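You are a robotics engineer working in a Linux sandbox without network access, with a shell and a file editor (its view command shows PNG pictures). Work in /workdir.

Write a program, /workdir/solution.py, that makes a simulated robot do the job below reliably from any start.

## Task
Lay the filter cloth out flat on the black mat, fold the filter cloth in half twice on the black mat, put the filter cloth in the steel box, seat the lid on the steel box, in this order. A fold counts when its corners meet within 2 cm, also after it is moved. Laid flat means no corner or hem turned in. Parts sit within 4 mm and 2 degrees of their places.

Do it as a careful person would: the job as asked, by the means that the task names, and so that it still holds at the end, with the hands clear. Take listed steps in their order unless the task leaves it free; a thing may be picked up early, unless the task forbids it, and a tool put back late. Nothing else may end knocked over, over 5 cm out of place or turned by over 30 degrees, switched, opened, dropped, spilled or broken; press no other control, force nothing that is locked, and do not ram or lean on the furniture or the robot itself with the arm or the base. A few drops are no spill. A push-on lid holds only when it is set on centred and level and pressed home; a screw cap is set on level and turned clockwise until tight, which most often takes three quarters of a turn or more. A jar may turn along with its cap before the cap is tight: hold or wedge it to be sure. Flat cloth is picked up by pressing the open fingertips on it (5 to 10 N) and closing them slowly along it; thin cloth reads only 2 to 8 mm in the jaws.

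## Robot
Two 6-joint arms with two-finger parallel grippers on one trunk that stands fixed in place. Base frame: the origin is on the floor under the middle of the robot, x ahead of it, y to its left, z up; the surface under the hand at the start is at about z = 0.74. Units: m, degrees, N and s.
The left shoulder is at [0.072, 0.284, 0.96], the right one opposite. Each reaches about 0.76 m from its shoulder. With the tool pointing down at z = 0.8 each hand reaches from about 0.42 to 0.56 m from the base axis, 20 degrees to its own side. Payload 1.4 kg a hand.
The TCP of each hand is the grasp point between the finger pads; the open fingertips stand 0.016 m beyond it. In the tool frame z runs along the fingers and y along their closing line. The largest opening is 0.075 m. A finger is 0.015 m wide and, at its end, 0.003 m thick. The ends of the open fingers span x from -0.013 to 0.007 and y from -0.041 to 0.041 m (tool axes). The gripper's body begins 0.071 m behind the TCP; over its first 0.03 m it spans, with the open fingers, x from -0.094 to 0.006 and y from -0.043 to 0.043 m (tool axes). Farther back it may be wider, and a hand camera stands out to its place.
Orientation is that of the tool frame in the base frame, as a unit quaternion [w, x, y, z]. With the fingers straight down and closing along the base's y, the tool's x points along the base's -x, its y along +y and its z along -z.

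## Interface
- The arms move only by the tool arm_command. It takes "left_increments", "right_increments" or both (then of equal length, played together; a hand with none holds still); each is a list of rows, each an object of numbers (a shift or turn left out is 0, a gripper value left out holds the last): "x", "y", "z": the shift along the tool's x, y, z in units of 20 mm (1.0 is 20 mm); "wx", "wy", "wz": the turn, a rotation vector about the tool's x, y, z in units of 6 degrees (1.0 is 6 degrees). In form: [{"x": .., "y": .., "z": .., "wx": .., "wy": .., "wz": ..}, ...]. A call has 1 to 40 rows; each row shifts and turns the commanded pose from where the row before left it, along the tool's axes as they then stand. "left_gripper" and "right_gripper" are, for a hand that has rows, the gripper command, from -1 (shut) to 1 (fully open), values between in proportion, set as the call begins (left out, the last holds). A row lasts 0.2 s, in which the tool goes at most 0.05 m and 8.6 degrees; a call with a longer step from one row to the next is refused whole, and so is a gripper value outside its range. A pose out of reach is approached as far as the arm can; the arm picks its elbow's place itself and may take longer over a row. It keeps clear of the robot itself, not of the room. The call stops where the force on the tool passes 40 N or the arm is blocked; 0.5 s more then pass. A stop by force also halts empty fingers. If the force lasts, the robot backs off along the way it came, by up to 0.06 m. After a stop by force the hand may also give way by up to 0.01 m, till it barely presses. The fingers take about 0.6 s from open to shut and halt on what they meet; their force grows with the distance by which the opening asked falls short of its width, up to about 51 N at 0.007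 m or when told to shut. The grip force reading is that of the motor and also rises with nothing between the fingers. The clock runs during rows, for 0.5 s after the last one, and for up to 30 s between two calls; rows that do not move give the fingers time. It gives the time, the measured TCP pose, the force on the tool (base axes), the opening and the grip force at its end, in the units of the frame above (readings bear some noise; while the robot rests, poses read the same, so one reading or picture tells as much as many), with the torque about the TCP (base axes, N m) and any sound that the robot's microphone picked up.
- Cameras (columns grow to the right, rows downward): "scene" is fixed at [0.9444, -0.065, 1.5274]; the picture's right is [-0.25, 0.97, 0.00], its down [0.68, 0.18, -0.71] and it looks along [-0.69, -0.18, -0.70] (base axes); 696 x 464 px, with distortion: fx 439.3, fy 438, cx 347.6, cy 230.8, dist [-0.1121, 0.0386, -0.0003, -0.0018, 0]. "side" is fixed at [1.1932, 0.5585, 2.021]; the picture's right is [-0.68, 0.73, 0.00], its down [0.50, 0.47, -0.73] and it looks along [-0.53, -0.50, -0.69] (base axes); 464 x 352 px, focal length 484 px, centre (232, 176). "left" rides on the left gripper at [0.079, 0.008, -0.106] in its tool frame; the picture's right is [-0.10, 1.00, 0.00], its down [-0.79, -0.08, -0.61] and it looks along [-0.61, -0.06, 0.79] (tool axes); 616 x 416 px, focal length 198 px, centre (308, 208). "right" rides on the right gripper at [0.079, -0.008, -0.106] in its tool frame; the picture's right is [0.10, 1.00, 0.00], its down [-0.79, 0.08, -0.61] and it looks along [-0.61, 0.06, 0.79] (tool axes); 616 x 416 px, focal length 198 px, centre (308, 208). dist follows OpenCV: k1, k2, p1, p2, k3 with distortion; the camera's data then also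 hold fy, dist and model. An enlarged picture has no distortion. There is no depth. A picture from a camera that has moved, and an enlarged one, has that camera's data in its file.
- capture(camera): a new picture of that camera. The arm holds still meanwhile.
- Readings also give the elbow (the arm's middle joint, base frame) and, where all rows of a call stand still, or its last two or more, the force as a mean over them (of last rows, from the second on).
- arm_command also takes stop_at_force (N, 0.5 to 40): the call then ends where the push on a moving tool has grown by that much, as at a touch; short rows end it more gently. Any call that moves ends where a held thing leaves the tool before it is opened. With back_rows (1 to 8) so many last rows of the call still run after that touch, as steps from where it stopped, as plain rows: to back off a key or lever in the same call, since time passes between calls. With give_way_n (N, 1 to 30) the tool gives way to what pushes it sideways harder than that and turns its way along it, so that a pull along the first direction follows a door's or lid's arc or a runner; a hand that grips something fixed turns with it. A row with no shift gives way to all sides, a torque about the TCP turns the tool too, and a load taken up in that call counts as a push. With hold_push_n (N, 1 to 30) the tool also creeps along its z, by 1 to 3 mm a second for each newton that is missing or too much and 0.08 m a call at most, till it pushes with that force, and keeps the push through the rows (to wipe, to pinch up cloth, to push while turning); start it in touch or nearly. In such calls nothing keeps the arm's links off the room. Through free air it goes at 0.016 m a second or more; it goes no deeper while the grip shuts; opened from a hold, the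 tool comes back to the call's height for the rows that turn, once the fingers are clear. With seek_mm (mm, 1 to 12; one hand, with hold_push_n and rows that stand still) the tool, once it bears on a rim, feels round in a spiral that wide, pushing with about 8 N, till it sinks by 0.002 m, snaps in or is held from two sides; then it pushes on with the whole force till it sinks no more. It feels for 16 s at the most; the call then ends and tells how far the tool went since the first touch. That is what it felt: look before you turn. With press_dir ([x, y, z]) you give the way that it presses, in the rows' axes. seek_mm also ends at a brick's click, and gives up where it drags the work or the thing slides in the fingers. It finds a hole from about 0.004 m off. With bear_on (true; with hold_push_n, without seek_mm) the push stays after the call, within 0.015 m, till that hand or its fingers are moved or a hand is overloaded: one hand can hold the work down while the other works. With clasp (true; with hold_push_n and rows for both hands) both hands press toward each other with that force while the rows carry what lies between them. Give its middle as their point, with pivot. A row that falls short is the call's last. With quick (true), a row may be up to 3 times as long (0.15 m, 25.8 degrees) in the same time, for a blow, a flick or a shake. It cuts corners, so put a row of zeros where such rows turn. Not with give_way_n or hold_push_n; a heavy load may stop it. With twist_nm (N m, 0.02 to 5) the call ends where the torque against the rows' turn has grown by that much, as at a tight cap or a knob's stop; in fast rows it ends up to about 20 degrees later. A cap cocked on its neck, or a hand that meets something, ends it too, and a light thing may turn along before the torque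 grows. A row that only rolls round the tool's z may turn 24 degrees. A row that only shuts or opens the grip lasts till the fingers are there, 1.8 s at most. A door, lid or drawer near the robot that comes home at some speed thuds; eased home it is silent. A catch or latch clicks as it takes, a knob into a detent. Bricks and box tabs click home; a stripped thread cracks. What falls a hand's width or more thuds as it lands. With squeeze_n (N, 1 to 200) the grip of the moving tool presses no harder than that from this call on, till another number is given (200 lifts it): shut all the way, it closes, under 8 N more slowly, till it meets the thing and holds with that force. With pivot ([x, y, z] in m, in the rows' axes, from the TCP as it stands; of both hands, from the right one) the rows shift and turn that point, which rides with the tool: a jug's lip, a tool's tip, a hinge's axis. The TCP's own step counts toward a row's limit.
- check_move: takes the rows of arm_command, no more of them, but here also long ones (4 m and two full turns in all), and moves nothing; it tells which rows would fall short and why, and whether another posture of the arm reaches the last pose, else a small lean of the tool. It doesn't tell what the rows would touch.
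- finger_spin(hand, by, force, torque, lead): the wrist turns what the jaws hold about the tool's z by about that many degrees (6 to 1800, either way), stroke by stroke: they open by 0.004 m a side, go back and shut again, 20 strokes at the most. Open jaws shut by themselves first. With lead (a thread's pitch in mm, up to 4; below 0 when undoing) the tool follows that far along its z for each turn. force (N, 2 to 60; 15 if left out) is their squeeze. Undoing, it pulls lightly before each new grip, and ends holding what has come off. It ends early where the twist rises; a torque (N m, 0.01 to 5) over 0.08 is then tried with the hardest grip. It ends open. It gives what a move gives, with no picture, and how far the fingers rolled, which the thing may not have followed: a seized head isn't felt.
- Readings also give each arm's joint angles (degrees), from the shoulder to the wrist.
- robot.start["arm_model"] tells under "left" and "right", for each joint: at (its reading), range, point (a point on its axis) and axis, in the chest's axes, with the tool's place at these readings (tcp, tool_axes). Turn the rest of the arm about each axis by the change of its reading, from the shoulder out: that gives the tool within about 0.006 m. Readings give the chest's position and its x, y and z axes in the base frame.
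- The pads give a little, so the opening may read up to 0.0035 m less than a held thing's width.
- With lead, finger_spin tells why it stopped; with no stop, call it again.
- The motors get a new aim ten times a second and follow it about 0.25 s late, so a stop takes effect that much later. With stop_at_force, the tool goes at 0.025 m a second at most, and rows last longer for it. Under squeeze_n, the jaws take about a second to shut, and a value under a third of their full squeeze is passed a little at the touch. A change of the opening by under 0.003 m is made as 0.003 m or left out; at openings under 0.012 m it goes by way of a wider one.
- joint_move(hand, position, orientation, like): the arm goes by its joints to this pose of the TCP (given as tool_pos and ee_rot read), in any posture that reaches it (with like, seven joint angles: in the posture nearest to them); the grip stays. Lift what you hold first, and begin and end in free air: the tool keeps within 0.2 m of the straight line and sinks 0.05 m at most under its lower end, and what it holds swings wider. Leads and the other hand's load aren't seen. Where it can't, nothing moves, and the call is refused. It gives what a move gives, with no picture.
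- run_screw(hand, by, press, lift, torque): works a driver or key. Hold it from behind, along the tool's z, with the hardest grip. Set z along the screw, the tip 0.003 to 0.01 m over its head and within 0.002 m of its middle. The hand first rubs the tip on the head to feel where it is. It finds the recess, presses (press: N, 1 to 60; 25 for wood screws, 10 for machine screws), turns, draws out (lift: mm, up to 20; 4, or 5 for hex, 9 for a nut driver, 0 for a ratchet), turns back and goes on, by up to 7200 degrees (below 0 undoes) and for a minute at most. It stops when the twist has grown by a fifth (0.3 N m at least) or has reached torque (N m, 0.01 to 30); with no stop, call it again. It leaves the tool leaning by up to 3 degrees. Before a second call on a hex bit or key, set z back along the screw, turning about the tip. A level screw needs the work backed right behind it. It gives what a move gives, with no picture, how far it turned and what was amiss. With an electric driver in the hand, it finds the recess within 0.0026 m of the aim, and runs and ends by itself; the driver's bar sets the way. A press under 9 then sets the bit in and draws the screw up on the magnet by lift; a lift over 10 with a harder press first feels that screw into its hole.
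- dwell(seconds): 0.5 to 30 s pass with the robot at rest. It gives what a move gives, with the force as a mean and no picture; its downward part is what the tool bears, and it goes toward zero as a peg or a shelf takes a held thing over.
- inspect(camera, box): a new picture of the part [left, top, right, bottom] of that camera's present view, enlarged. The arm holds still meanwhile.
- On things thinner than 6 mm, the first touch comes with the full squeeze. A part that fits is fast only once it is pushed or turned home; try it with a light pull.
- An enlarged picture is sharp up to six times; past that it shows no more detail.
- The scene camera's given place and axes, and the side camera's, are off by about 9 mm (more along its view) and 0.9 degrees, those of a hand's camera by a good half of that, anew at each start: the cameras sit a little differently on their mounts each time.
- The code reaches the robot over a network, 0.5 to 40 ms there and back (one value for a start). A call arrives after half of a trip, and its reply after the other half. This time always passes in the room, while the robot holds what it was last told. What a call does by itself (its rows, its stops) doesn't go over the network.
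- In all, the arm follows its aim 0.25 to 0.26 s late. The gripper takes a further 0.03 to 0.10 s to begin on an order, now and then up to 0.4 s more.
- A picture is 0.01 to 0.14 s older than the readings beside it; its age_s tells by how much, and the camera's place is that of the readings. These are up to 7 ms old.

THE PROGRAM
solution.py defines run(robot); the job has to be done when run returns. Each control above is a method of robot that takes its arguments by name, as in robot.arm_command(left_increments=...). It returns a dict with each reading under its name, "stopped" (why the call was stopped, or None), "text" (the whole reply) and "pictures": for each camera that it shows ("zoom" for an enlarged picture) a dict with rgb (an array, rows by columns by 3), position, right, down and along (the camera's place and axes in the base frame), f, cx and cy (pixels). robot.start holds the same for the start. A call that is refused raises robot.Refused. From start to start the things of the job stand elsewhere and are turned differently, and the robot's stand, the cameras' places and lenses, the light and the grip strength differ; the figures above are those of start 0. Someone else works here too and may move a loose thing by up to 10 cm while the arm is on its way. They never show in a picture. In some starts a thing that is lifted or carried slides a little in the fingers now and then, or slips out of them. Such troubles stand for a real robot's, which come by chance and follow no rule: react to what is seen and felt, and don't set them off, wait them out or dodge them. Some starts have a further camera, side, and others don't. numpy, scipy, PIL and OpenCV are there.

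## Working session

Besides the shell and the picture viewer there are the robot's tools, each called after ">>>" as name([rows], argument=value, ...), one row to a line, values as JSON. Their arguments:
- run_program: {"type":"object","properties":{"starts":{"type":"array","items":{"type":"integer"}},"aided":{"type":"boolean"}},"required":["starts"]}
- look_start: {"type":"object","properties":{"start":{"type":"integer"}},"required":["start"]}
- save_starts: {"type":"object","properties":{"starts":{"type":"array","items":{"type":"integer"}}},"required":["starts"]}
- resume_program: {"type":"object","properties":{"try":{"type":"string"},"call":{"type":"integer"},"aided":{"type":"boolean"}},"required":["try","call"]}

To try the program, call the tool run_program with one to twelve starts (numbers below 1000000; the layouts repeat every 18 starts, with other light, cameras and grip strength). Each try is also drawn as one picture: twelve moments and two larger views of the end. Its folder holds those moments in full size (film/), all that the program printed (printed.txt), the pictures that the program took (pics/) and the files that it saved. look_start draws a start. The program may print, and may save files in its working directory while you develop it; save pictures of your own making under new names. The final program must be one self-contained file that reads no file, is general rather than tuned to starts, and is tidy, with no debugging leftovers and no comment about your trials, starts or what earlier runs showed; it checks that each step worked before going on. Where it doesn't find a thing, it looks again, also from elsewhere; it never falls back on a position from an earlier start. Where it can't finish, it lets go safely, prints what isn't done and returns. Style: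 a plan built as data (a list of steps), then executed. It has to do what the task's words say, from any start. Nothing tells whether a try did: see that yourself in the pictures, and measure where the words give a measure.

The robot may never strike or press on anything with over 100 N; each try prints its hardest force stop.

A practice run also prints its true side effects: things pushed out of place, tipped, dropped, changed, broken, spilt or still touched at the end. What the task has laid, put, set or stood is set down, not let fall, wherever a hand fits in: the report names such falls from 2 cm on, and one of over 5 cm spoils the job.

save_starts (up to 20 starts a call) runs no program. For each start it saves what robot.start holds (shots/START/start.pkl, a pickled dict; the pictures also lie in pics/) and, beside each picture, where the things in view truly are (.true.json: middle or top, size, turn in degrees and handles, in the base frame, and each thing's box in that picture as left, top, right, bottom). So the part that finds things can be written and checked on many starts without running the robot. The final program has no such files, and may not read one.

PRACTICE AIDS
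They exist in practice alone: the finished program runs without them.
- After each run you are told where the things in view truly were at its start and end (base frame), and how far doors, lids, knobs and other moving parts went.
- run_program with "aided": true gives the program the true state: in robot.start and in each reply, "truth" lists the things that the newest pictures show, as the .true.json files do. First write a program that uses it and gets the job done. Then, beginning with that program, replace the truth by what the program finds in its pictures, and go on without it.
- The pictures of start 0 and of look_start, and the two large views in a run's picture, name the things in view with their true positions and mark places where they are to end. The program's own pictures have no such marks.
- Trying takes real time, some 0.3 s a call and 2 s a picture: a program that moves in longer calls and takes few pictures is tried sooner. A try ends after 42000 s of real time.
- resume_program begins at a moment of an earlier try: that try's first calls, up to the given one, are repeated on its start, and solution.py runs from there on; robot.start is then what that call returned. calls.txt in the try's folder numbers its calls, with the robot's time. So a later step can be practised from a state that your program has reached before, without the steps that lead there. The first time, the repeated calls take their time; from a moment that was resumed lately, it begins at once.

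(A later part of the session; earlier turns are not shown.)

```bash
cd /workdir; cat src/h_cloth_steps.py
```

```text
# ---------------------------------------------------------------- spreading

LAYING = ((0.3, 0.295, 85, -35), (0.2, 0.19, 70, -5), (0.11, 0.09, 45, 20), (0.05, 0.035, 20, 40), (0, 0.014, 0, 50))
STRAIGHTENING = ((0.008, 0.035, 20), (0.045, 0.075, 40), (0.09, 0.085, 40), (0.048, 0.072, 40), (0.016, 0.036, 40),
                 (0.007, 0.022, 40))
MOST_MENDS = 2
SHOVELLING = ((0.03, 0.04, -30), (0.03, 0.004, -30), (-0.03, 0.004, -30), (-0.04, 0.03, -30))


class Site:
    """Where the cloth is to lie: its middle, and the way that leads from its near hem to its far one."""

    def __init__(self, middle, ahead):
        self.middle, self.ahead, self.left = np.array(middle), direction(ahead), left_of(direction(ahead))

    def xy(self, ahead, left=0.0):
        return self.middle + ahead * self.ahead + left * self.left


def choose_site(rig):
    between = (rig.left.foot + rig.right.foot)[:2] / 2
    near, rightmost = (between[0] + 0.245, 0.012) if between[0] > -0.45 else (-0.205, 0.025)
    site = Site((near + CLOTH_SIDE / 2, np.clip(between[1], rightmost, 0.03)), 0.0)
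    for hand in rig.hands:
        corner = at(site.xy(-CLOTH_SIDE / 2, side_of(hand) * CLOTH_SIDE / 2), 0.014)
        poses = (hand.joints(corner, grip_axes(hand.outward(corner), tilt)) for tilt in rad([0, 20, 40]))
        if not any(hand.can_take(q, 0.01) for q in poses):
            raise Failed(f'the {hand.name} hand cannot get at its side of the mat')
    return site


class Hold:
    """A corner in the jaws, and how the hand must turn to lay the cloth ahead of it on the site."""

    def __init__(self, scoop, toward, site):
        self.scoop, self.hand, self.hem = scoop, scoop.hand, scoop.hem(toward)
        self.yaw = heading(toward) - self.hem + wrap(heading(-side_of(self.hand) * site.left) - heading(toward))
        self.flips = direction(heading(scoop.bisector) + self.yaw) @ site.ahead < 0

    def joints(self, tip, share, steep, bend, guess):
        """For the cloth turned so far to the site, falling away ahead so steeply and bent so at the fingertips."""
        over, bend = (np.pi - steep, -bend) if self.flips else (steep, bend)
        yaw = share * self.yaw
        return self.hand.reach(tip, self.scoop.carrying(self.hem, yaw, over, bend), guess,
                               np.r_[direction(self.hem + yaw), 0])

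    def strain(self, site):
        """How far the wrist would fall short of keeping the hem untwisted."""
        lying = self.scoop.facing + self.yaw - self.flips * side_of(self.hand) * np.pi / 2
        hanging = lying + side_of(self.hand) * np.pi / 4
        rolls = [facing - self.hand.outward(site.xy(ahead, side_of(self.hand) * 0.14))
                 for facing, ahead in ((hanging, 0.2), (lying, -0.15))]
        return sum((max(abs(roll) - rad(112), 0) / rad(60)) ** 2 for roll in rolls)


def best_pair(job, corners, limit):
    """The cheapest scoops of two corners, by the left hand and the right, that keep the arms apart."""
    def cost(hold):
        return hold.scoop.cost + min(hold.strain(job.site), 2.5) + 2 * (nearly_open and not hold.flips)

    nearly_open = job.cloth.area > 0.7 * CLOTH_SIDE ** 2
    choices = [[(cost(Hold(s, other.xy - corner.xy, job.site)), s) for s in scoop_options(hand, corner)]
               for hand, corner, other in zip(job.rig.hands, corners, corners[::-1])]
    pairs = sorted(((a + b, s, t) for a, s in choices[0] for b, t in choices[1]), key=lambda pair: pair[0])
    return next(((cost, [s, t]) for cost, s, t in pairs if cost < limit and gap_between(s.balls, t.balls) > 0.03),
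                (np.inf, None))


def shunning(corner, shunned):
    return sum(cost for xy, cost in shunned if norm(corner.xy - xy) < 0.03)


def choose_hem(job):
    """Scoops for the two pointed places of the outline that most likely span a whole hem."""
    def corner_cost(corner):
        return min(corner.doubt, 12) / 4 + min(corner.blunt / 0.012, 1) + shunning(corner, job.shunned)

    outline = job.cloth
    pairs = [(corner_cost(a) + corner_cost(b) + abs(norm(a.xy - b.xy) - CLOTH_SIDE + 0.01) / 0.04
              + min(outline.bulge(a.xy, b.xy) / 0.03, 2), a, b)
             for a, b in permutations(outline.corners, 2)
             if norm(a.xy - b.xy) > 0.18 and unit(a.xy - b.xy) @ job.site.left > -0.35]
    best = (np.inf, None)
    for cost, *corners in sorted(pairs, key=lambda pair: pair[0]):
        extra, scoops = best_pair(job, corners, 2 * (best[0] - cost)) if cost < best[0] else (0, None)
        if scoops:
            best = (cost + extra / 2, scoops)
    note('hem cost', float(best[0]))
    return best[1]


def choose_corner(rig, outline, shunned):
    """A scoop, by the left hand if it can, of the place of the outline that is most likely a corner."""
    options = [(min(corner.doubt, 30) / 3 + scoop.cost + 4 * (hand is rig.right) + 2 * shunning(corner, shunned), scoop)
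               for corner in outline.corners for hand in rig.hands for scoop in scoop_options(hand, corner)[:1]]
    return [min(options, key=lambda option: option[0])[1]] if options else None


def trail_out(rig, site, hand):
    """Hang the cloth by one corner and trail it over the mat, which brings its other corners out."""
    side = side_of(hand)
    start, end = site.xy(0.14, 0.02 - 0.17 * side), site.xy(-0.11, 0.03 + 0.16 * side)
    facing = hand.outward(site.middle)
    rise = [upright(hand, at((hand.tip[:2] + start) / 2, 0.28)), upright(hand, at(start, 0.46), facing)]
    fall = [upright(hand, at(start + share * (end - start), height), facing)
            for share, height in ((0.14, 0.39), (0.8, 0.09), (1, 0.012))]
    if rig.line({hand: rise}, speed=0.25) and rig.line({hand: fall}, speed=0.18):
        let_go(rig, [hand], 0.03)


def hang_and_lay(rig, site, scoops):
    """Lift the cloth by two places, draw it taut, and lay it out toward the robot; how the hands hold it."""
    left, right = rig.hands
    holds = [Hold(s, t.xy - s.xy, site) for s, t in (scoops, scoops[::-1])]
    middle, across = (left.tip + right.tip)[:2] / 2, (left.tip - right.tip)[:2]
    swing, span = wrap(heading(site.left) - heading(across)), norm(across)
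    front = max(0.01 - CLOTH_SIDE / 2, 0.033 - MAT_HALF[0] - site.middle @ site.ahead)
    top = site.xy(front + 0.34)

    def lead(stops, **options):
        routes = {hand: [hand.q] for hand in rig.hands}
        for xy, width, height, share, steep, bend in stops:
            way = direction(heading(across) + share * swing)
            for hold in holds:
                tip = at(xy + side_of(hold.hand) * width / 2 * way, height)
                routes[hold.hand].append(hold.joints(tip, share, steep(hold), bend(hold), routes[hold.hand][-1]))
        if not rig.line({hand: route[1:] for hand, route in routes.items()}, **options):
            raise Failed('a corner was lost on the way')

    def rising(share):
        return (lambda hold: np.pi / 2 * (2 - share if hold.flips else share),
                lambda hold: (1 - share) * np.pi / 2 * (-1 if hold.flips else 1) - share * rad(45))

    def fixed(steep, bend):
        return lambda hold: rad(steep), lambda hold: rad(bend)

    lead([(middle + share ** 2 * (top - middle), max(0.96 * span, share * 0.2), 0.02 + 0.32 * share ** 0.7, share,
           *rising(share ** 0.6)) for share in (0.1, 0.25, 0.5, 0.75, 1)], speed=0.22)
    for _ in range(8):
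        span = norm(left.tip - right.tip)
        lead([(top, span + 0.03, 0.34, 1, *rising(1))], speed=0.05)
        if norm(left.tip - right.tip) < span + 0.018:
            break
    span = norm(left.tip - right.tip)
    note('taut', float(span), 'flips', [h.flips for h in holds], [round(np.degrees(h.yaw)) for h in holds])
    aside = np.array([max(-0.13 - site.xy(front)[0], 0.02), 0.035]) * (span > CLOTH_SIDE + 0.035)
    lead([(site.xy(front + ahead) + aside * (1 - ahead / 0.3), span + 0.008, height, 1, *fixed(steep, bend))
          for ahead, height, steep, bend in LAYING], speed=0.16)
    stage('laid', scoops)
    return holds


def flaw(outline, site):
    """How far the outline is from the whole square lying on the mat; under 1, no hem is turned in."""
    if outline.area < 0.8 * CLOTH_SIDE ** 2:
        return np.inf
    quad = outline.quad(site.ahead)
    sides = [(a.xy, b.xy, 0.028 + 1.3 * max(a.blunt, b.blunt)) for a, b in zip(quad, quad[1:] + quad[:1])]
    note('quad', 'sides', np.array([norm(a - b) for a, b, _ in sides]), 'bulge', np.array([outline.bulge(*side) for side in sides]), 'blunt', np.array([c.blunt for c in quad]), 'angle', [round(np.degrees(c.angle)) for c in quad])
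    return max([(1 - outline.area / CLOTH_SIDE ** 2) / 0.04]
               + [max(c.blunt / 0.042, (np.abs(c.xy) - MAT_HALF).max() / 0.02) for c in quad]
               + [max((CLOTH_SIDE - norm(a - b)) / 0.016, outline.bulge(a, b, skip) / 0.012) for a, b, skip in sides])


def missing_tip(job, corner):
    """How much of the corner's tip is missing, judged by how wide it ends in enlarged pictures."""
    rig, spot, missing = job.rig, [at(corner.xy + 0.025 * corner.inward)], []
    for view in [rig.zoom(view, spot, 0.065) for view in job.views if view.camera in HANDS] + rig.fixed_views(spot, 0.065):
        points = cloth_outline([view]).points - corner.xy
        points = points[norm(points, axis=1) < 0.035]
        if len(points) > 30:
            depth, aside = points @ corner.inward, points @ left_of(corner.inward)
            missing.append(np.mean([np.ptp(aside[depth < depth.min() + cut]) / 2 - cut for cut in (0.002, 0.004, 0.006)]))
    stage_tip(job, corner, missing)
    return np.median(missing) if missing and corner.blunt < 0.016 else corner.blunt


def mends(job, corner):
    return sum(norm(corner.xy - xy) < 0.06 for xy in job.mended)


def turned_tips(job):
    """The corners of the open cloth whose tips stand up or are turned in, the near ones first."""
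    if job.tips is None:
        quad = job.cloth.quad(job.site.ahead)
        missing = [missing_tip(job, corner) for corner in quad]
        short = [max(part, corner.blunt - 0.005) for corner, part in zip(quad, missing)]
        slack = 0.0007 * job.tries[flatten_tips]
        job.tips = [quad[k] for k in (0, 3, 1, 2)
                    if missing[k] > 0.0072 + slack or k in (0, 3) and not mends(job, quad[k]) and short[k] > 0.0052 + slack]
    return job.tips


def lies_open(job):
    return flaw(job.cloth, job.site) < min(0.8 + 0.05 * job.tries[spread_cloth], 1.3)


def lies_flat(job):
    return lies_open(job) and not turned_tips(job)


def lay_by(job, scoops):
    """Take the cloth by these two places and lay it out; whether it could be taken."""
    rig, site = job.rig, job.site
    if not take(rig, scoops, 0.035):
        return False
    doubled = [hold for hold in hang_and_lay(rig, site, scoops) if hold.hand.width > DOUBLED]
    job.mended, job.shovelled = MOST_MENDS * [hold.hand.tip[:2] for hold in doubled if not hold.flips], False
    job.shunned = [(hand.tip[:2], 1.0) for hand in rig.hands]
    let_go(rig, rig.hands)
    return True


def spread_cloth(job):
    """One round of spreading: lay the cloth out by a hem or, where none shows, trail it out by a corner."""
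    rig, site, outline = job.rig, job.site, job.cloth
    if not len(outline.points):
        raise Failed('the cloth is not in view')
    heap = outline.area < 0.035 and np.ptp(outline.points, axis=0).max() < 0.27 or outline.middle[1] > 0.2
    stuck = job.lays >= 3 and outline.area < 0.9 * CLOTH_SIDE ** 2
    scoops = not heap and not stuck and choose_hem(job) or choose_corner(rig, outline, job.shunned)
    if not scoops or job.misses >= 3:
        hand, job.shunned, job.lays, job.misses = pinch_anywhere(rig, outline), [], 0, 0
        return hand and trail_out(rig, site, hand)
    if len(scoops) == 2 and lay_by(job, scoops):
        job.lays, job.misses = job.lays + 1, 0
    elif len(scoops) == 1 and take(rig, scoops, 0.035):
        trail_out(rig, site, scoops[0].hand)
        job.shunned, job.lays, job.misses = [], 0, 0
    else:
        job.shunned, job.misses = job.shunned + [(scoop.xy, 3.0) for scoop in scoops], job.misses + 1


def straighten_tip(job, corner):
    """Scoop up a tip that is turned up and in, let the cloth's weight bend it back, and lay it down again."""
    rig = job.rig
    options = [scoop for hand in rig.hands for scoop in scoop_options(hand, corner, kind=TipScoop)]
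    scoop = min(options, key=lambda scoop: scoop.cost, default=None)
    job.mended.append(corner.xy)
    if not scoop or not take(rig, [scoop], 0.025):
        raise Failed('the tip cannot be taken')
    doubled = scoop.hand.width > DOUBLED
    rig.line({scoop.hand: scoop.lifting(STRAIGHTENING)}, speed=0.12)
    stage('mended', [scoop])
    let_go(rig, [scoop.hand])
    if doubled and not job.shovelled:
        job.shovelled = True
        stage_snap('before shovel', scoop.hand)
        rig.line({scoop.hand: scoop.lifting(SHOVELLING)}, speed=0.07, openings={scoop.hand: 0.0})


def turn_over(job):
    """Lay the open cloth out anew by its far corners."""
    scoops = best_pair(job, job.cloth.quad(job.site.ahead)[1:3], np.inf)[1] or choose_hem(job)
    if not scoops or not lay_by(job, scoops):
        raise Failed('the cloth cannot be turned over')


def flatten_tips(job):
    """Straighten a near tip; one that is far or tucked under is got at by turning the cloth over."""
    for corner in turned_tips(job):
        near = (corner.xy - job.cloth.middle) @ job.site.ahead < 0
        if near and mends(job, corner) < MOST_MENDS:
            return straighten_tip(job, corner)
    return turn_over(job)


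# ---------------------------------------------------------------- folding

End = namedtuple('End', 'xy inward')
HANG_HEIGHT = 0.178
SAGGING = np.array([1, 1.06])
TRAILING = ((0.255, 0.164, -5, 45), (0.23, 0.148, -5, 42), (0.175, 0.135, -5, 40), (0.12, 0.113, -5, 40),
            (0.072, 0.08, -5, 45), (0.025, 0.03, 0, 48), (0, 0.012, 0, 50))


def line_ends(job, along):
    """The two ends of the printed line that halves the cloth and runs about that way, the one behind first."""
    along, middle = job.cloth.squared(along), cv2.minAreaRect(np.float32(job.cloth.points))[0]
    half = np.ptp(job.cloth.points @ along) / 2
    places = [printed_line(job.views, middle - half * way, way, (0.02, 0.06), LAYER, 0.025) for way in (along, -along)]
    if any(xy is None for xy in places):
        raise Failed('the line to fold on does not show')
    along = unit(places[1] - places[0])
    return [End(job.cloth.crossing(xy, along), way) for xy, way in zip(places, (along, -along))]


def line_pinch(hand, end, ahead, *tilts):
    """A pinch of this end of the line, the fingers pointing ahead by the first of these tilts that will do; or None."""
    options = (pinch for tilt in tilts for pinch in scoop_options(hand, end, 1, (tilt,), (0,), LinePinch))
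    return next((pinch for pinch in options if direction(pinch.facing) @ ahead > 0), None)


def lead_line(rig, grips, way, stops, speed):
    """Lead the pinches through stops that give each its place, its height and how far it points against the way."""
    routes = {grip.hand: [grip.hand.q] for grip in grips}
    for stop in stops:
        for grip, (xy, height, trailing) in zip(grips, stop):
            axes = tipped(way, rad(trailing)) @ about_z(wrap(heading(way) - heading(grip.inward), np.pi)) @ grip.axes
            routes[grip.hand].append(grip.hand.reach(at(xy, height), axes, routes[grip.hand][-1], np.r_[left_of(way), 0]))
    went = rig.line({hand: route[1:] for hand, route in routes.items()}, speed)
    if not went and len(stops) > 1 or min(hand.width for hand in routes) < HOLDING:
        raise Failed('the cloth was lost on the way')


def folding_place(job):
    """Where the middle of the cloth is to lie once folded: ahead between the arms, and clear of the box."""
    site, between = job.site, (job.rig.left.foot + job.rig.right.foot)[:2] / 2
    clear = np.clip(0.333 - (between - job.box.middle) @ site.left, 0, 0.05)
    return site.xy(-0.003, (between - site.middle) @ site.left + clear)


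def line_grips(job):
    """The side that the cloth is best laid down toward, and the near and the far pinch for that."""
    rig, ahead, place = job.rig, job.site.ahead, folding_place(job)
    near_end, far_end = line_ends(job, ahead)
    plans = []
    for hand in rig.hands:
        grips = [line_pinch(rig.other(hand), near_end, ahead, 6, -4), line_pinch(hand, far_end, ahead, 36)]
        cost = norm(far_end.xy - hand.foot[:2]) + 2 * norm(place - hand.foot[:2]) - 10 * limp_side(job, side_of(hand))
        plans += [(cost, side_of(hand), grips)] if all(grips) else []
    if not plans:
        raise Failed('the line is out of reach')
    return min(plans, key=lambda plan: plan[0])[1:]


def limp_side(job, side):
    """Whether the near corner on this side lies on the limp diagonal, whose tips are the easier to get under."""
    return side * sum(twill(view, job.cloth, job.site.ahead) for view in job.views if view.camera not in HANDS) <= 0


def lies_ready(job):
    """Whether the cloth lies flat, its line in reach, and so that the first fold can bring a limp corner lowest."""
    with suppress(Failed):
        return lies_flat(job) and (limp_side(job, line_grips(job)[0]) or job.tries[turn_over] >= 2)
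    return False


def draw_even(rig, hand, place):
    """Draw the top layer toward the fold here, as it comes to lie too far out where the fingers stood upright."""
    for stroke in scoop_options(hand, place, 2, (0,), (0,), Stroke)[:1]:
        rig.travel({hand: stroke.pose(0.04)})
        stage_stroke(stroke)
        touch_down(rig, [stroke])
        stroke.draw(rig, 0.007)


def fold_once(job):
    """Lift the cloth by its middle line, so that both halves hang from it, and lay them down on one side."""
    rig, ahead, (side, (near, far)) = job.rig, job.site.ahead, line_grips(job)
    grips, way, job.hem_side, job.setbacks = [near, far], side * job.site.left, -side, 0
    note('  limp', limp_side(job, 1), stage_limpness(job) > 0, 'hem', job.hem_side, 'plans', 1)
    if not take(rig, [far], 0.015):
        raise Failed('the line cannot be taken')
    lead_line(rig, [far], way, [[(far.pinch, 0.02, 40)]], 0.1)
    if not take(rig, [near], 0.015):
        raise Failed('the line cannot be taken')
    start = np.array([near.pinch, far.pinch])
    end = folding_place(job) + CLOTH_SIDE / 4 * way
    halves = np.outer([-0.5, 0.5], ahead)
    top = end - TRAILING[0][0] * way + norm(start[1] - start[0]) * halves
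    lead_line(rig, grips, way, [zip(start + share * (top - start), rise * HANG_HEIGHT * SAGGING, (-12, 42))
                                for share, rise in ((0.05, 0.4), (0.25, 0.8), (0.5, 1), (0.9, 1))], 0.16)
    lead_line(rig, grips, way, [zip(top + 0.02 * halves, TRAILING[0][1] * SAGGING, TRAILING[0][2:])], 0.05)
    span = (far.hand.tip - near.hand.tip)[:2] @ ahead + 0.004
    note('  span', np.array([norm(start[1] - start[0]), span]))
    stage('hanging', grips, 0.17)
    lead_line(rig, grips, way, [zip(end - back * way + span * halves, height * SAGGING, trailing)
                                for back, height, *trailing in TRAILING[1:]], 0.12)
    stage('laid', grips, 0.17)
    spot = near.hand.tip[:2] + 0.02 * ahead - 0.045 * way
    let_go(rig, rig.hands)
    draw_even(rig, near.hand, End(spot, way))


FOLD_INSETS = {True: np.array([0.013, 0.0135]), False: np.array([0.019, 0.0235])}
FOLD_GAUGES = {True: (0.04, 0.0063), False: (0.115, 0.0073)}
TOWING_ALLOWANCE = {1: 0.0045, -1: 0.0065}
FLAP_LINE_INSET = 0.0615
FOLD_ARC = ((0.045, 0.075), (0.12, 0.21), (0.3, 0.35), (0.5, 0.39), (0.68, 0.33), (0.83, 0.2), (0.95, 0.06), (1, 0))


def fold_route(scoop, other, end, arc=FOLD_ARC):
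    """Joint angles that carry a scooped corner over to this place, and how badly the arm manages that."""
    hand, hem = scoop.hand, scoop.hem(other.xy - scoop.xy)
    along = direction(hem)
    start = scoop.pinch - 0.004 * scoop.inward
    route, strain = [scoop.q], 0.0
    for share, rise in arc:
        tip = at(start + share * (end - start), 0.015 + rise * norm(end - start))
        over = np.pi - 2 * np.arctan2(rise, share)
        relief = turn([0, scoop.tilt * (0.35 * np.sin(over) + 0.3 * over / np.pi), 0])
        axes = scoop.carrying(hem, 0, over, np.pi / 2 - over * 135 / 180) @ relief
        route.append(hand.reach(tip, axes, route[-1], np.r_[along, 0]))
        place, actual = hand.pose(route[-1])
        strain = max(strain, norm(place - tip) / 0.002 + norm((axes.T - actual.T) @ np.r_[along, 0]) / 0.3)
    return route[1:], strain + norm(turn_vector(axes.T @ actual)) / rad(30)


def plan_fold(rig, corners, goals):
    """The scoops, by the left hand and the right, that best carry the corners onto the goals; or None."""
    choices = []
    for hand, corner, other, goal in zip(rig.hands, corners, corners[::-1], goals):
        choices.append([])
        for scoop in scoop_options(hand, corner, 2, (0, 24), (0,)) or scoop_options(hand, corner, 2):
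            route, strain = fold_route(scoop, other, goal, FOLD_ARC[1::2])
            stops = np.array([scoop.pose(HOVER), scoop.q] + route)
            between = interp1d(range(len(stops)), stops, axis=0)(np.linspace(0, len(stops) - 1, 2 * len(stops) - 1))
            choices[-1].append((scoop.cost + strain, scoop, [hand.balls(q) for q in between]))
    plans = [(a + b + max(0.03 - min(map(gap_between, left_balls, right_balls)), 0) / 0.005, [s, t])
             for a, s, left_balls in choices[0] for b, t, right_balls in choices[1]]
    return min(plans, key=lambda plan: plan[0], default=(np.inf, None))[1]


def folded_corners(job):
    """The corners of the folded cloth, near-left, far-left, far-right and near-right, with the ways into them."""
    ahead = job.cloth.squared(job.site.ahead)
    return [End(corner.xy, -unit(a * ahead + b * left_of(ahead)))
            for corner, (a, b) in zip(job.cloth.quad(ahead), QUADRANTS)]


def fold_excess(job, folded, corner, ahead, hand):
    """How much too far ahead the fold lies on this hand's side, given that towing lets the flap slip back; or None."""
    inset, short = FOLD_GAUGES[side_of(hand) == job.hem_side]
    short += TOWING_ALLOWANCE[job.hem_side]
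    near = corner - inset * job.hem_side * left_of(ahead)
    middle = (job.cloth.crossing(near, ahead) + job.cloth.crossing(near + CLOTH_SIDE * ahead, ahead)) / 2
    excess = (folded.crossing(middle, ahead) - middle) @ ahead + short if len(folded.points) else np.inf
    return excess if -0.016 < excess < 0.027 else None


def draw_flap_home(job, corner, ahead):
    """Draw the flap, laid a little short, on until the fold halves the cloth and the printed lines are in line."""
    rig, outward = job.rig, job.hem_side * left_of(ahead)
    for first in (True, False):
        views = rig.fixed_views([at(corner + 0.08 * (ahead - outward))], 0.15)
        excess = [fold_excess(job, cloth_outline(views), corner, ahead, hand) for hand in rig.hands]
        pulls = np.clip([0.01 * first if part is None else 1.6 * part for part in excess], 0, 0.025)
        line = printed_line(views, corner + 0.04 * ahead - 0.066 * outward, ahead, (0, 0.08), 0.008, 0.016)
        off = 0.0 if line is None or not first else (line - corner) @ outward + FLAP_LINE_INSET
        aside = -np.clip(off, -0.008, 0.008) * (abs(off) > 0.004)
        stage_flap(job, corner, ahead, excess, line, pulls, aside)
        if pulls.max() < 0.003 and not aside:
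            break
        poses = [hand.pose(hand.goal) for hand in rig.hands]
        rig.line({hand: [hand.reach(tip + np.r_[aside * outward - pull * ahead, 0], axes, hand.goal)]
                  for hand, (tip, axes), pull in zip(rig.hands, poses, pulls)}, speed=0.03)
        rig.settle(rig.hands)


def fold_again(job):
    """Scoop up the two far corners and carry them over onto the near ones."""
    rig, ahead = job.rig, job.cloth.squared(job.site.ahead)
    near_left, far_left, far_right, near_right = folded_corners(job)
    goals = [corner.xy + FOLD_INSETS[side == job.hem_side] @ [ahead, -side * left_of(ahead)]
             for corner, side in ((near_left, 1), (near_right, -1))]
    scoops = plan_fold(rig, (far_left, far_right), goals)
    note('fold plan', *goals)
    if not scoops:
        raise Failed('the corners are out of reach')
    loose = scoops[job.hem_side < 0]
    loose.thinnest = DOUBLED
    if not take(rig, scoops, 0.02):
        raise Failed('the corners cannot be taken')
    routes = {s.hand: fold_route(s, t, goal)[0] for s, t, goal in zip(scoops, scoops[::-1], goals)}
    lifted = rig.line({hand: route[:2] for hand, route in routes.items()}, speed=0.12)
    if not lifted or left_behind(rig, loose, 0.13):
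        lay_back(rig, scoops)
        raise Spoilt('a layer was left behind')
    if not rig.line({hand: route[2:] for hand, route in routes.items()}, speed=0.12):
        raise Spoilt('a corner was lost on the way')
    rig.settle(rig.hands)
    draw_flap_home(job, (near_left if job.hem_side > 0 else near_right).xy, ahead)
    stage_flap(job, (near_left if job.hem_side > 0 else near_right).xy, ahead)
    let_go(rig, rig.hands)


def has_shape(outline, short, long):
    """Whether the outline fills a rectangle with these sides; a flap that is off makes it wider or leaves it gaps."""
    if not len(outline.points):
        return False
    sides = sorted(cv2.minAreaRect(np.float32(outline.points))[1])
    note('shape', np.array(sides), 'fill', outline.area / (short * long))
    return sides[0] < short + 0.012 and sides[1] < 1.04 * long + 0.009 and outline.area > 0.84 * short * long


def on_mat(outline):
    return (np.abs(outline.middle) < MAT_HALF).all()


def folded_once(job):
    return job.setbacks < 3 and has_shape(job.cloth, CLOTH_SIDE / 2, CLOTH_SIDE) and on_mat(job.cloth)


def folded_twice(job):
    return job.setbacks < 3 and has_shape(job.cloth, CLOTH_SIDE / 2, CLOTH_SIDE / 2) and on_mat(job.cloth)
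```

```bash
cd /workdir; cat src/i_box.py src/j_lid.py
```

```text
# ---------------------------------------------------------------- into the box

TOW_LENGTH = 0.15
TOW_STEER = rad(60)
TOW_END = np.array([0.105, 0.003])
TOW_LOW, TOW_HIGH = 0.035, 0.105


def towing(xy, lie, box, way):
    """The stops of a towed corner that bring the cloth round, like a trailer, and in along this diagonal of the box."""
    stops, across = [], left_of(way)
    end = box.middle + TOW_END @ [way, across]
    while (along := (xy - end) @ way) < 0 and len(stops) < 240:
        off, tail = abs((xy - end) @ across), (xy - TOW_LENGTH * direction(lie) - end) @ across
        ahead = min(along + 0.06, 0.01 if off < 0.064 else -0.2 - off / 2)
        target = end + ahead * way - 0.55 * tail * np.clip(-(along + 0.06) / 0.1, 0, 1) * across
        steer = np.clip(wrap(heading(target - xy) - lie), -TOW_STEER, TOW_STEER)
        xy, lie = xy + 0.005 * direction(lie + steer), lie + np.sin(steer) * 0.005 / TOW_LENGTH
        height = min(np.interp(box.outside(xy), [0.05, 0.14], [TOW_HIGH, TOW_LOW]),
                     np.interp(along, [-0.19, -0.1, 0], [TOW_HIGH, 0.05, 0.012]))
        stops.append((at(xy, height), lie + 0.3 * steer))
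    return stops[::-10][::-1]


def box_cloth(job):
    """Take the folded cloth by its closed corner, and tow it over the mat and the rim into the box."""
    if not job.box_in_sight:
        find_steel(job)
    if not job.box_in_sight:
        raise Failed('the box is not to be seen')
    rig, box, hand = job.rig, job.box, job.rig.right
    corner = folded_corners(job)[2 if job.hem_side > 0 else 1]
    options = scoop_options(hand, corner, 1, (0,), (0,), Straddle)
    grip = next((grip for grip in options if direction(grip.facing) @ corner.inward < 0), None)
    if not grip or not take(rig, [grip], 0.02):
        raise Failed('the folded cloth cannot be taken')
    way = heading(-job.site.ahead - job.site.left)
    route, job.berth = [hand.q], box
    for tip, facing in towing(grip.pinch, grip.facing, box, direction(way + wrap(box.yaw + np.pi / 4 - way, np.pi / 2))):
        roll = np.clip(wrap(facing - hand.outward(tip)), -rad(108), rad(108))
        route.append(hand.reach(tip, grip_axes(hand.outward(tip) + roll), route[-1]))
        note('  stop', tip - [0, 0, MAT_Z], f'facing {np.degrees(facing):.0f} roll {np.degrees(route[-1][5]):.0f} tilt {np.degrees(np.arccos(min(1,-hand.pose(route[-1])[1][2,2]))):.0f} short {norm(hand.pose(route[-1])[0]-tip)*1e3:.0f}')
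    if not rig.line({hand: route[1:]}, speed=0.12) or hand.width < HOLDING:
        raise Spoilt('the cloth was lost on the way')
    stage_tow(-1, grip)
    let_go(rig, [hand], 0.02)


def rumpled(view, box):
    """The area of sharp shadows on the cloth round the box's middle, as far as the view shows it over the rim."""
    xy = box.middle + Grid((-0.055, -0.055), (0.055, 0.055), 0.001).xy @ about_z(-box.yaw)[:2, :2]
    pixels = view.project(np.dstack([xy, np.full(xy.shape[:2], MAT_Z + 0.01)]))
    shown = (view.inside(pixels) & (view.sample(np.uint8(cloth_pixels(view) & ~view.hidden), pixels) > 0)
             & (box.outside(view.on_plane(pixels, MAT_Z + BOX_RIM + 0.005)) < -0.008))
    shown = cv2.erode(cv2.morphologyEx(np.uint8(shown), cv2.MORPH_CLOSE, disc(5)), disc(6)) > 0
    light = cv2.GaussianBlur(view.sample(view.logs[..., 0], pixels), (0, 0), 1)
    return (shown & (cv2.morphologyEx(light, cv2.MORPH_GRADIENT, disc(3)) > 0.12)).sum() * 0.001 ** 2


def boxed(job):
    """Whether the box has stayed put, and the cloth shows smooth in its opening and nowhere outside it."""
    if not job.berth or norm(job.box.middle - job.berth.middle) > 0.02:
        return False
    grid = Grid(job.box.middle - 0.2, job.box.middle + 0.2, 0.002)
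    beyond = job.box.outside(grid.xy)
    shown = [grid.draw(view, cloth_pixels(view) & ~view.hidden, MAT_Z + BOX_RIM) > 0.5 for view in job.views]
    inside, outside = ([(cloth & part).sum() * grid.step ** 2 for cloth in shown] for part in (beyond < 0, beyond > 0.005))
    note('boxed', np.array(inside) * 10, np.array(outside) * 10)
    creases = sum(rumpled(view, job.box) for view in job.views if view.camera == 'right')
    note('creases', round(creases * 1e6))
    return max(inside) > 0.008 and min(sorted(outside)[-2:]) < 0.0004 and creases < 0.0003


# ---------------------------------------------------------------- the lid

LID_WEIGHT = 4.0
KNOB_BITE = 0.012
KNOB_WIDTHS = (0.024, 0.036)
CARRY_HEIGHT = LID_ON_BOX + 0.028
SEATING_SHY = 0.003
NUDGE = 0.008
FINGER_FRONT = 0.006


def overhead_pose(hand, square, ahead):
    """A pose from which the hand's camera looks down on the square, so far ahead of its middle."""
    way = hand.outward(square.middle)
    facing = way + np.pi / 2 + wrap(square.yaw - way, np.pi / 2)
    axes = grip_axes(facing, rad(20), facing - rad(120))
    camera = at(square.middle + ahead * direction(facing), square.height + 0.39)
    return hand.reach(camera + axes @ (TCP_TO_TIP - hand.survey.mount[hand.name][0]), axes)


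def knob_joints(hand, lid, axes, back=0.0, rise=0.0):
    return hand.joints(at(lid.middle, lid.height + KNOB_MIDDLE + rise) + (KNOB_BITE - back) * axes[:, 2], axes)


def knob_axes(hand, lid, goals):
    """The most upright axes with which the hand holds the knob both here and at the goals; or None."""
    for elbow, intrusion in ((ELBOW_SPARE + rad(5), 0.0), (ELBOW_SPARE, 0.0), (0.0, 0.0), (0.0, 0.006), (0.0, 0.012)):
        for tilt in rad(np.arange(0, 53, 2)):
            for swing in rad([0, 15, -15, 30, -30]):
                axes = grip_axes(hand.outward(lid.middle) + swing, tilt)
                poses = (knob_joints(hand, place, about_z(wrap(place.yaw - lid.yaw, np.pi / 2)) @ axes, rise=rise)
                         for place in [lid] + goals for rise in (0.004, CARRY_HEIGHT - place.height))
                if all(q[2] > elbow and hand.can_take(q, intrusion) for q in poses):
                    return axes
    return None


def draw_nearer(rig, lid):
    """Press the fingertips on the lid, this side of its knob, and slide it toward the shoulder."""
    hand = rig.right
    way, length = hand.outward(lid.middle), max(norm(lid.middle - hand.foot[:2]) - 0.66, 0.03)

    def pose(back, height):
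        return upright(hand, at(lid.middle - back * direction(way), lid.height + height), way, rad(34))

    rig.travel({hand: pose(0.1, 0.07)}, openings={hand: 0.02})
    rig.line({hand: [pose(0.08, 0.02)]}, speed=0.1)
    rig.line({hand: [pose(0.08, 0.002)]}, speed=0.02, loads={hand: hand.bearing(-8 * UP)})
    start = hand.tip
    for pull in (5, 7, 9, 11):
        load = hand.bearing(-np.r_[pull * direction(way), 8])
        rig.line({hand: [pose(0.08 + length, 0.002)]}, speed=0.04, loads={hand: load})
        stage_drawn(hand, lid)
        if norm(hand.tip - start) > 0.7 * length:
            break
    draw_back(rig, hand)


class Carried:
    """The lid in a hand, as it was last seen."""

    def __init__(self, hand, lid):
        self.hand = hand
        self.fix(lid)

    def fix(self, lid):
        tip, axes = self.hand.pose()
        level = turn(np.r_[left_of(lid.slope), 0])
        self.lid = lid
        self.offset, self.axes = level @ (tip - at(lid.middle, lid.height)), level @ axes

    def joints(self, xy, height, yaw):
        turned = about_z(wrap(yaw - self.lid.yaw, np.pi / 2))
        return self.hand.joints(at(xy, height) + turned @ self.offset, turned @ self.axes)

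    def expected(self):
        """Where the lid is now, if it has not slid."""
        tip, axes = self.hand.pose()
        turned = axes @ self.axes.T
        middle = tip - turned @ self.offset
        return Square(middle, self.lid.yaw + heading(turned[:, 0]), LID_HALF, middle[2] - MAT_Z, -turned[:2, 2])

    def held(self):
        return KNOB_WIDTHS[0] < self.hand.width < KNOB_WIDTHS[1]

    def move(self, rig, stops, speed, **extras):
        went = rig.line({self.hand: [self.joints(*stop) for stop in stops]}, speed, **extras)
        if not went or not self.held():
            raise Failed('the lid met something' if self.held() else 'the lid is not in the hand')

    def look(self, views):
        """Learn from these pictures how the lid has slid in the hand."""
        lid = self.expected()
        near = 2.0 * (norm(SEARCH_GRID.xy - lid.middle, axis=-1) < 0.025)
        seen = fit_lid(views, lid) or fit_lid(views, search_square(
            views, LID_HALF, lid.height, lid.yaw + rad(np.arange(-15, 16, 3)), near)[0])
        stage_lid('carried', lid, seen)
        self.fix(seen or lid)
        return self.expected()

    def set_down(self, rig, place):
        """Carry the lid to this place on the table, lower it and let it go."""
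        now = self.expected()
        self.move(rig, [(now.middle, CARRY_HEIGHT, now.yaw), (place.middle, CARRY_HEIGHT, place.yaw),
                        (place.middle, LID_ON_TABLE + 0.015, place.yaw)], 0.12)
        self.move(rig, [(place.middle, LID_ON_TABLE, place.yaw)], 0.03)
        leave_knob(rig)


def take_lid(job, goals):
    """Grip the knob and lift the lid clear of the box's rim."""
    rig, hand, lid = job.rig, job.rig.right, job.lid
    for name in ('lid', 'knob', 'box') if lid.height > BOX_RIM - 0.01 else ('lid', 'knob'):
        rig.obstacles.pop(name, None)
    axes, rise = knob_axes(hand, lid, goals), 0.0 if lid.half else 0.004
    if axes is None:
        if lid.height < BOX_RIM and norm(lid.middle - hand.foot[:2]) > 0.62:
            draw_nearer(rig, lid)
        raise Failed('the lid is out of reach')
    note('knob tilt', round(np.degrees(np.arccos(-axes[2, 2]))))
    rig.travel({hand: knob_joints(hand, lid, axes, 0.05, 0.03), rig.left: watch_pose(rig.left, goals[0].middle)},
               openings={hand: 0.065})
    if lid.half:
        views = rig.close_views([rig.left], [at(lid.middle, lid.height)], 0.17) + [rig.glance(hand)]
        lid = fit_lid(views, lid)
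        stage_lid('before grip', job.lid, lid)
        if lid is None:
            job.lid = find_lid(views, job.box) or job.lid
            raise Failed('the lid is no longer where it was')
    if not rig.line({hand: [knob_joints(hand, lid, axes, back, rise + 0.1 * back) for back in (0.03, 0)]}, speed=0.07):
        raise Failed('the fingers met the lid')
    rig.settle([hand], 0.002)
    rig.grip({hand: 0.0}, rows=4, squeeze_n=200)
    closing = unit(axes[:2, 1])
    middle = lid.middle + ((hand.tip[:2] - lid.middle) @ closing) * closing
    job.carried = carried = Carried(hand, Square(middle, lid.yaw, LID_HALF, lid.height))
    carried.move(rig, [(middle, lid.height + 0.002, lid.yaw)], 0.05)
    hand.burden = LID_WEIGHT
    carried.move(rig, [(middle, lid.height + 0.015, lid.yaw), (middle, CARRY_HEIGHT + 6 * rise, lid.yaw)], 0.1)
    return carried


def draw_back(rig, hand):
    tip, axes = hand.pose()
    rig.line({hand: [hand.reach(tip - 0.035 * axes[:, 2] + 0.03 * UP, axes, hand.q)]}, speed=0.12)


def leave_knob(rig):
    hand = rig.right
    hand.burden = 0.0
    rig.play({hand: [hand.q]})
    rig.grip({hand: 0.06}, rows=3)
    draw_back(rig, hand)


def parking_place(job):
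    """A place on the table behind the box, clear of the mat."""
    behind = max(job.box.corners()[:, 0].max() + LID_HALF + 0.03, np.clip(job.lid.middle[0], 0.135, 0.18))
    return Square((behind, -0.34), 0.0, LID_HALF, LID_ON_TABLE)


def lid_aside(job):
    site = Square(job.site.middle, heading(job.site.ahead), CLOTH_SIDE / 2)
    corners = job.lid.corners()
    return site.outside(np.linspace(corners, np.roll(corners, 1, 0), 20)).min() > 0.022


def park_lid(job):
    place = parking_place(job)
    take_lid(job, [place]).set_down(job.rig, place)


def bring_over_box(job, carried, beside):
    """Measure the box with the lid held beside it, and carry the lid over it; again if the box moves meanwhile."""
    rig, last = job.rig, None
    for _ in range(3):
        carried.move(rig, [(beside.middle, CARRY_HEIGHT, beside.yaw)], 0.15)
        views = rig.close_views([rig.left], [at(job.box.middle, BOX_RIM), at(beside.middle, BOX_RIM)], 0.19)
        box = find_box(views, carried.look(views), job.box)
        stage_box('beside', box)
        if box is None:
            break
        job.box = box
        carried.move(rig, [(box.middle, CARRY_HEIGHT, box.yaw)], 0.12)
        views = rig.close_views([rig.left], [at(box.middle, BOX_RIM)], 0.15)
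        under = fit_box(hide(views, carried.look(views)), box.middle, box.yaw)
        stage_box('under lid', under)
        if any(other and norm(other.middle - box.middle) < most for other, most in ((under, 0.012), (last, 0.003))):
            return box
        last = box
    raise Failed('the box is not where it was')


def lower_onto(rig, carried, aim, yaw, ahead):
    """Lower the lid until the rim bears it; again where it has come down short of the aim or wide of it."""
    hand, lead = carried.hand, 0
    for _ in range(3):
        hand.burden = LID_WEIGHT
        carried.move(rig, [(aim + lead, LID_ON_BOX + 0.013, yaw)], 0.05, rows=3)
        rig.settle([hand], 0.0012, 3)
        carried.move(rig, [(aim + lead, LID_ON_BOX + 0.003, yaw)], 0.02)
        hand.burden = 0.0
        rig.play({hand: [hand.q]})
        miss = carried.expected().middle - aim
        stage_lid('unloaded', carried.expected(), None, aim)
        if miss @ ahead > -0.0035 and norm(miss) < 0.006:
            break
        lead = lead - 0.5 * np.clip(miss, -0.008, 0.008)


def nudge(rig, hand, way, length):
    """Move the fingertips so far this level way, pushing harder where they fall short."""
    push, end = np.r_[way, 0], hand.tip + length * np.r_[way, 0]
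    goal = hand.shifted(hand.q, end)
    for force in (1, 2, 3):
        rig.line({hand: [goal]}, speed=0.025, loads={hand: hand.bearing(force * push)})
        note('   nudged', force, np.array([(end - hand.tip) @ push, (end - hand.tip) @ np.r_[left_of(way), 0], end[2] - hand.tip[2]]))
        if (end - hand.tip) @ push < 0.002:
            break


def seat_lid(job):
    """Set the lid down a little short of its place, and nudge it sideways and then ahead, so that its lip drops in."""
    rig, hand, box = job.rig, job.rig.right, job.box
    beside = Square((max(box.middle[0] + 0.19, 0.09), box.middle[1]), box.yaw, LID_HALF, CARRY_HEIGHT)
    carried = take_lid(job, [Square(box.middle, box.yaw, LID_HALF, LID_ON_BOX), beside])
    box = bring_over_box(job, carried, beside)
    facing = heading(-hand.pose()[1][:, 0])
    ahead = direction(facing + wrap(box.yaw - facing, np.pi / 2))
    aside = left_of(ahead) * (-1) ** job.tries[seat_lid]
    aim = box.middle - SEATING_SHY * (ahead + aside)
    lower_onto(rig, carried, aim, box.yaw, ahead)
    (tip, axes), knob, play = hand.pose(), carried.expected().middle, 0.005
    rig.grip({hand: 2 * (KNOB_RADIUS + play)}, rows=3)
    stage_lid('let go', carried.expected(), None, aim)
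    nudge(rig, hand, aside, play + NUDGE)
    stage_lid('nudged aside', carried.expected(), None, aim)
    knob = at(knob + max((hand.tip - tip)[:2] @ aside - play, 0) * aside, LID_ON_BOX + KNOB_MIDDLE + 0.002)
    behind = knob - (KNOB_RADIUS + FINGER_FRONT + 0.012) * np.r_[ahead, 0]
    ready = hand.reach(behind, axes, hand.q)
    rig.line({hand: [ready]}, speed=0.06, openings={hand: 0.06})
    rig.grip({hand: 0.013}, rows=2)
    stage_lid('behind', carried.expected(), None, aim)
    nudge(rig, hand, ahead, (behind - hand.tip)[:2] @ ahead + 0.018 + NUDGE)
    stage_lid('nudged ahead', carried.expected(), None, aim)
    rig.line({hand: [ready]}, speed=0.08)
    draw_back(rig, hand)


def seated(job):
    """Whether the lid lies level on the rim, and no part of the rim shows beside it from above."""
    rig, lid = job.rig, job.lid
    if not lid.half or lid.height < BOX_RIM or norm(lid.middle - job.box.middle) > 0.03:
        return False
    above = []
    for ahead in (-0.01, 0.06):
        rig.travel({rig.right: overhead_pose(rig.right, lid, ahead)})
        above.append(rig.zoom(rig.look('right'), [at(lid.middle, lid.height)], 0.14))
    lid = fit_lid(rig.close_views([rig.left], [at(lid.middle, lid.height)], 0.14) + above, lid)
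    stage_lid('END', job.lid, lid)
    return (lid is not None and lid.height < LID_ON_BOX + 0.0018 and norm(lid.slope) < rad(0.85)
            and not any([rim_shows(view, lid) for view in above]))
```

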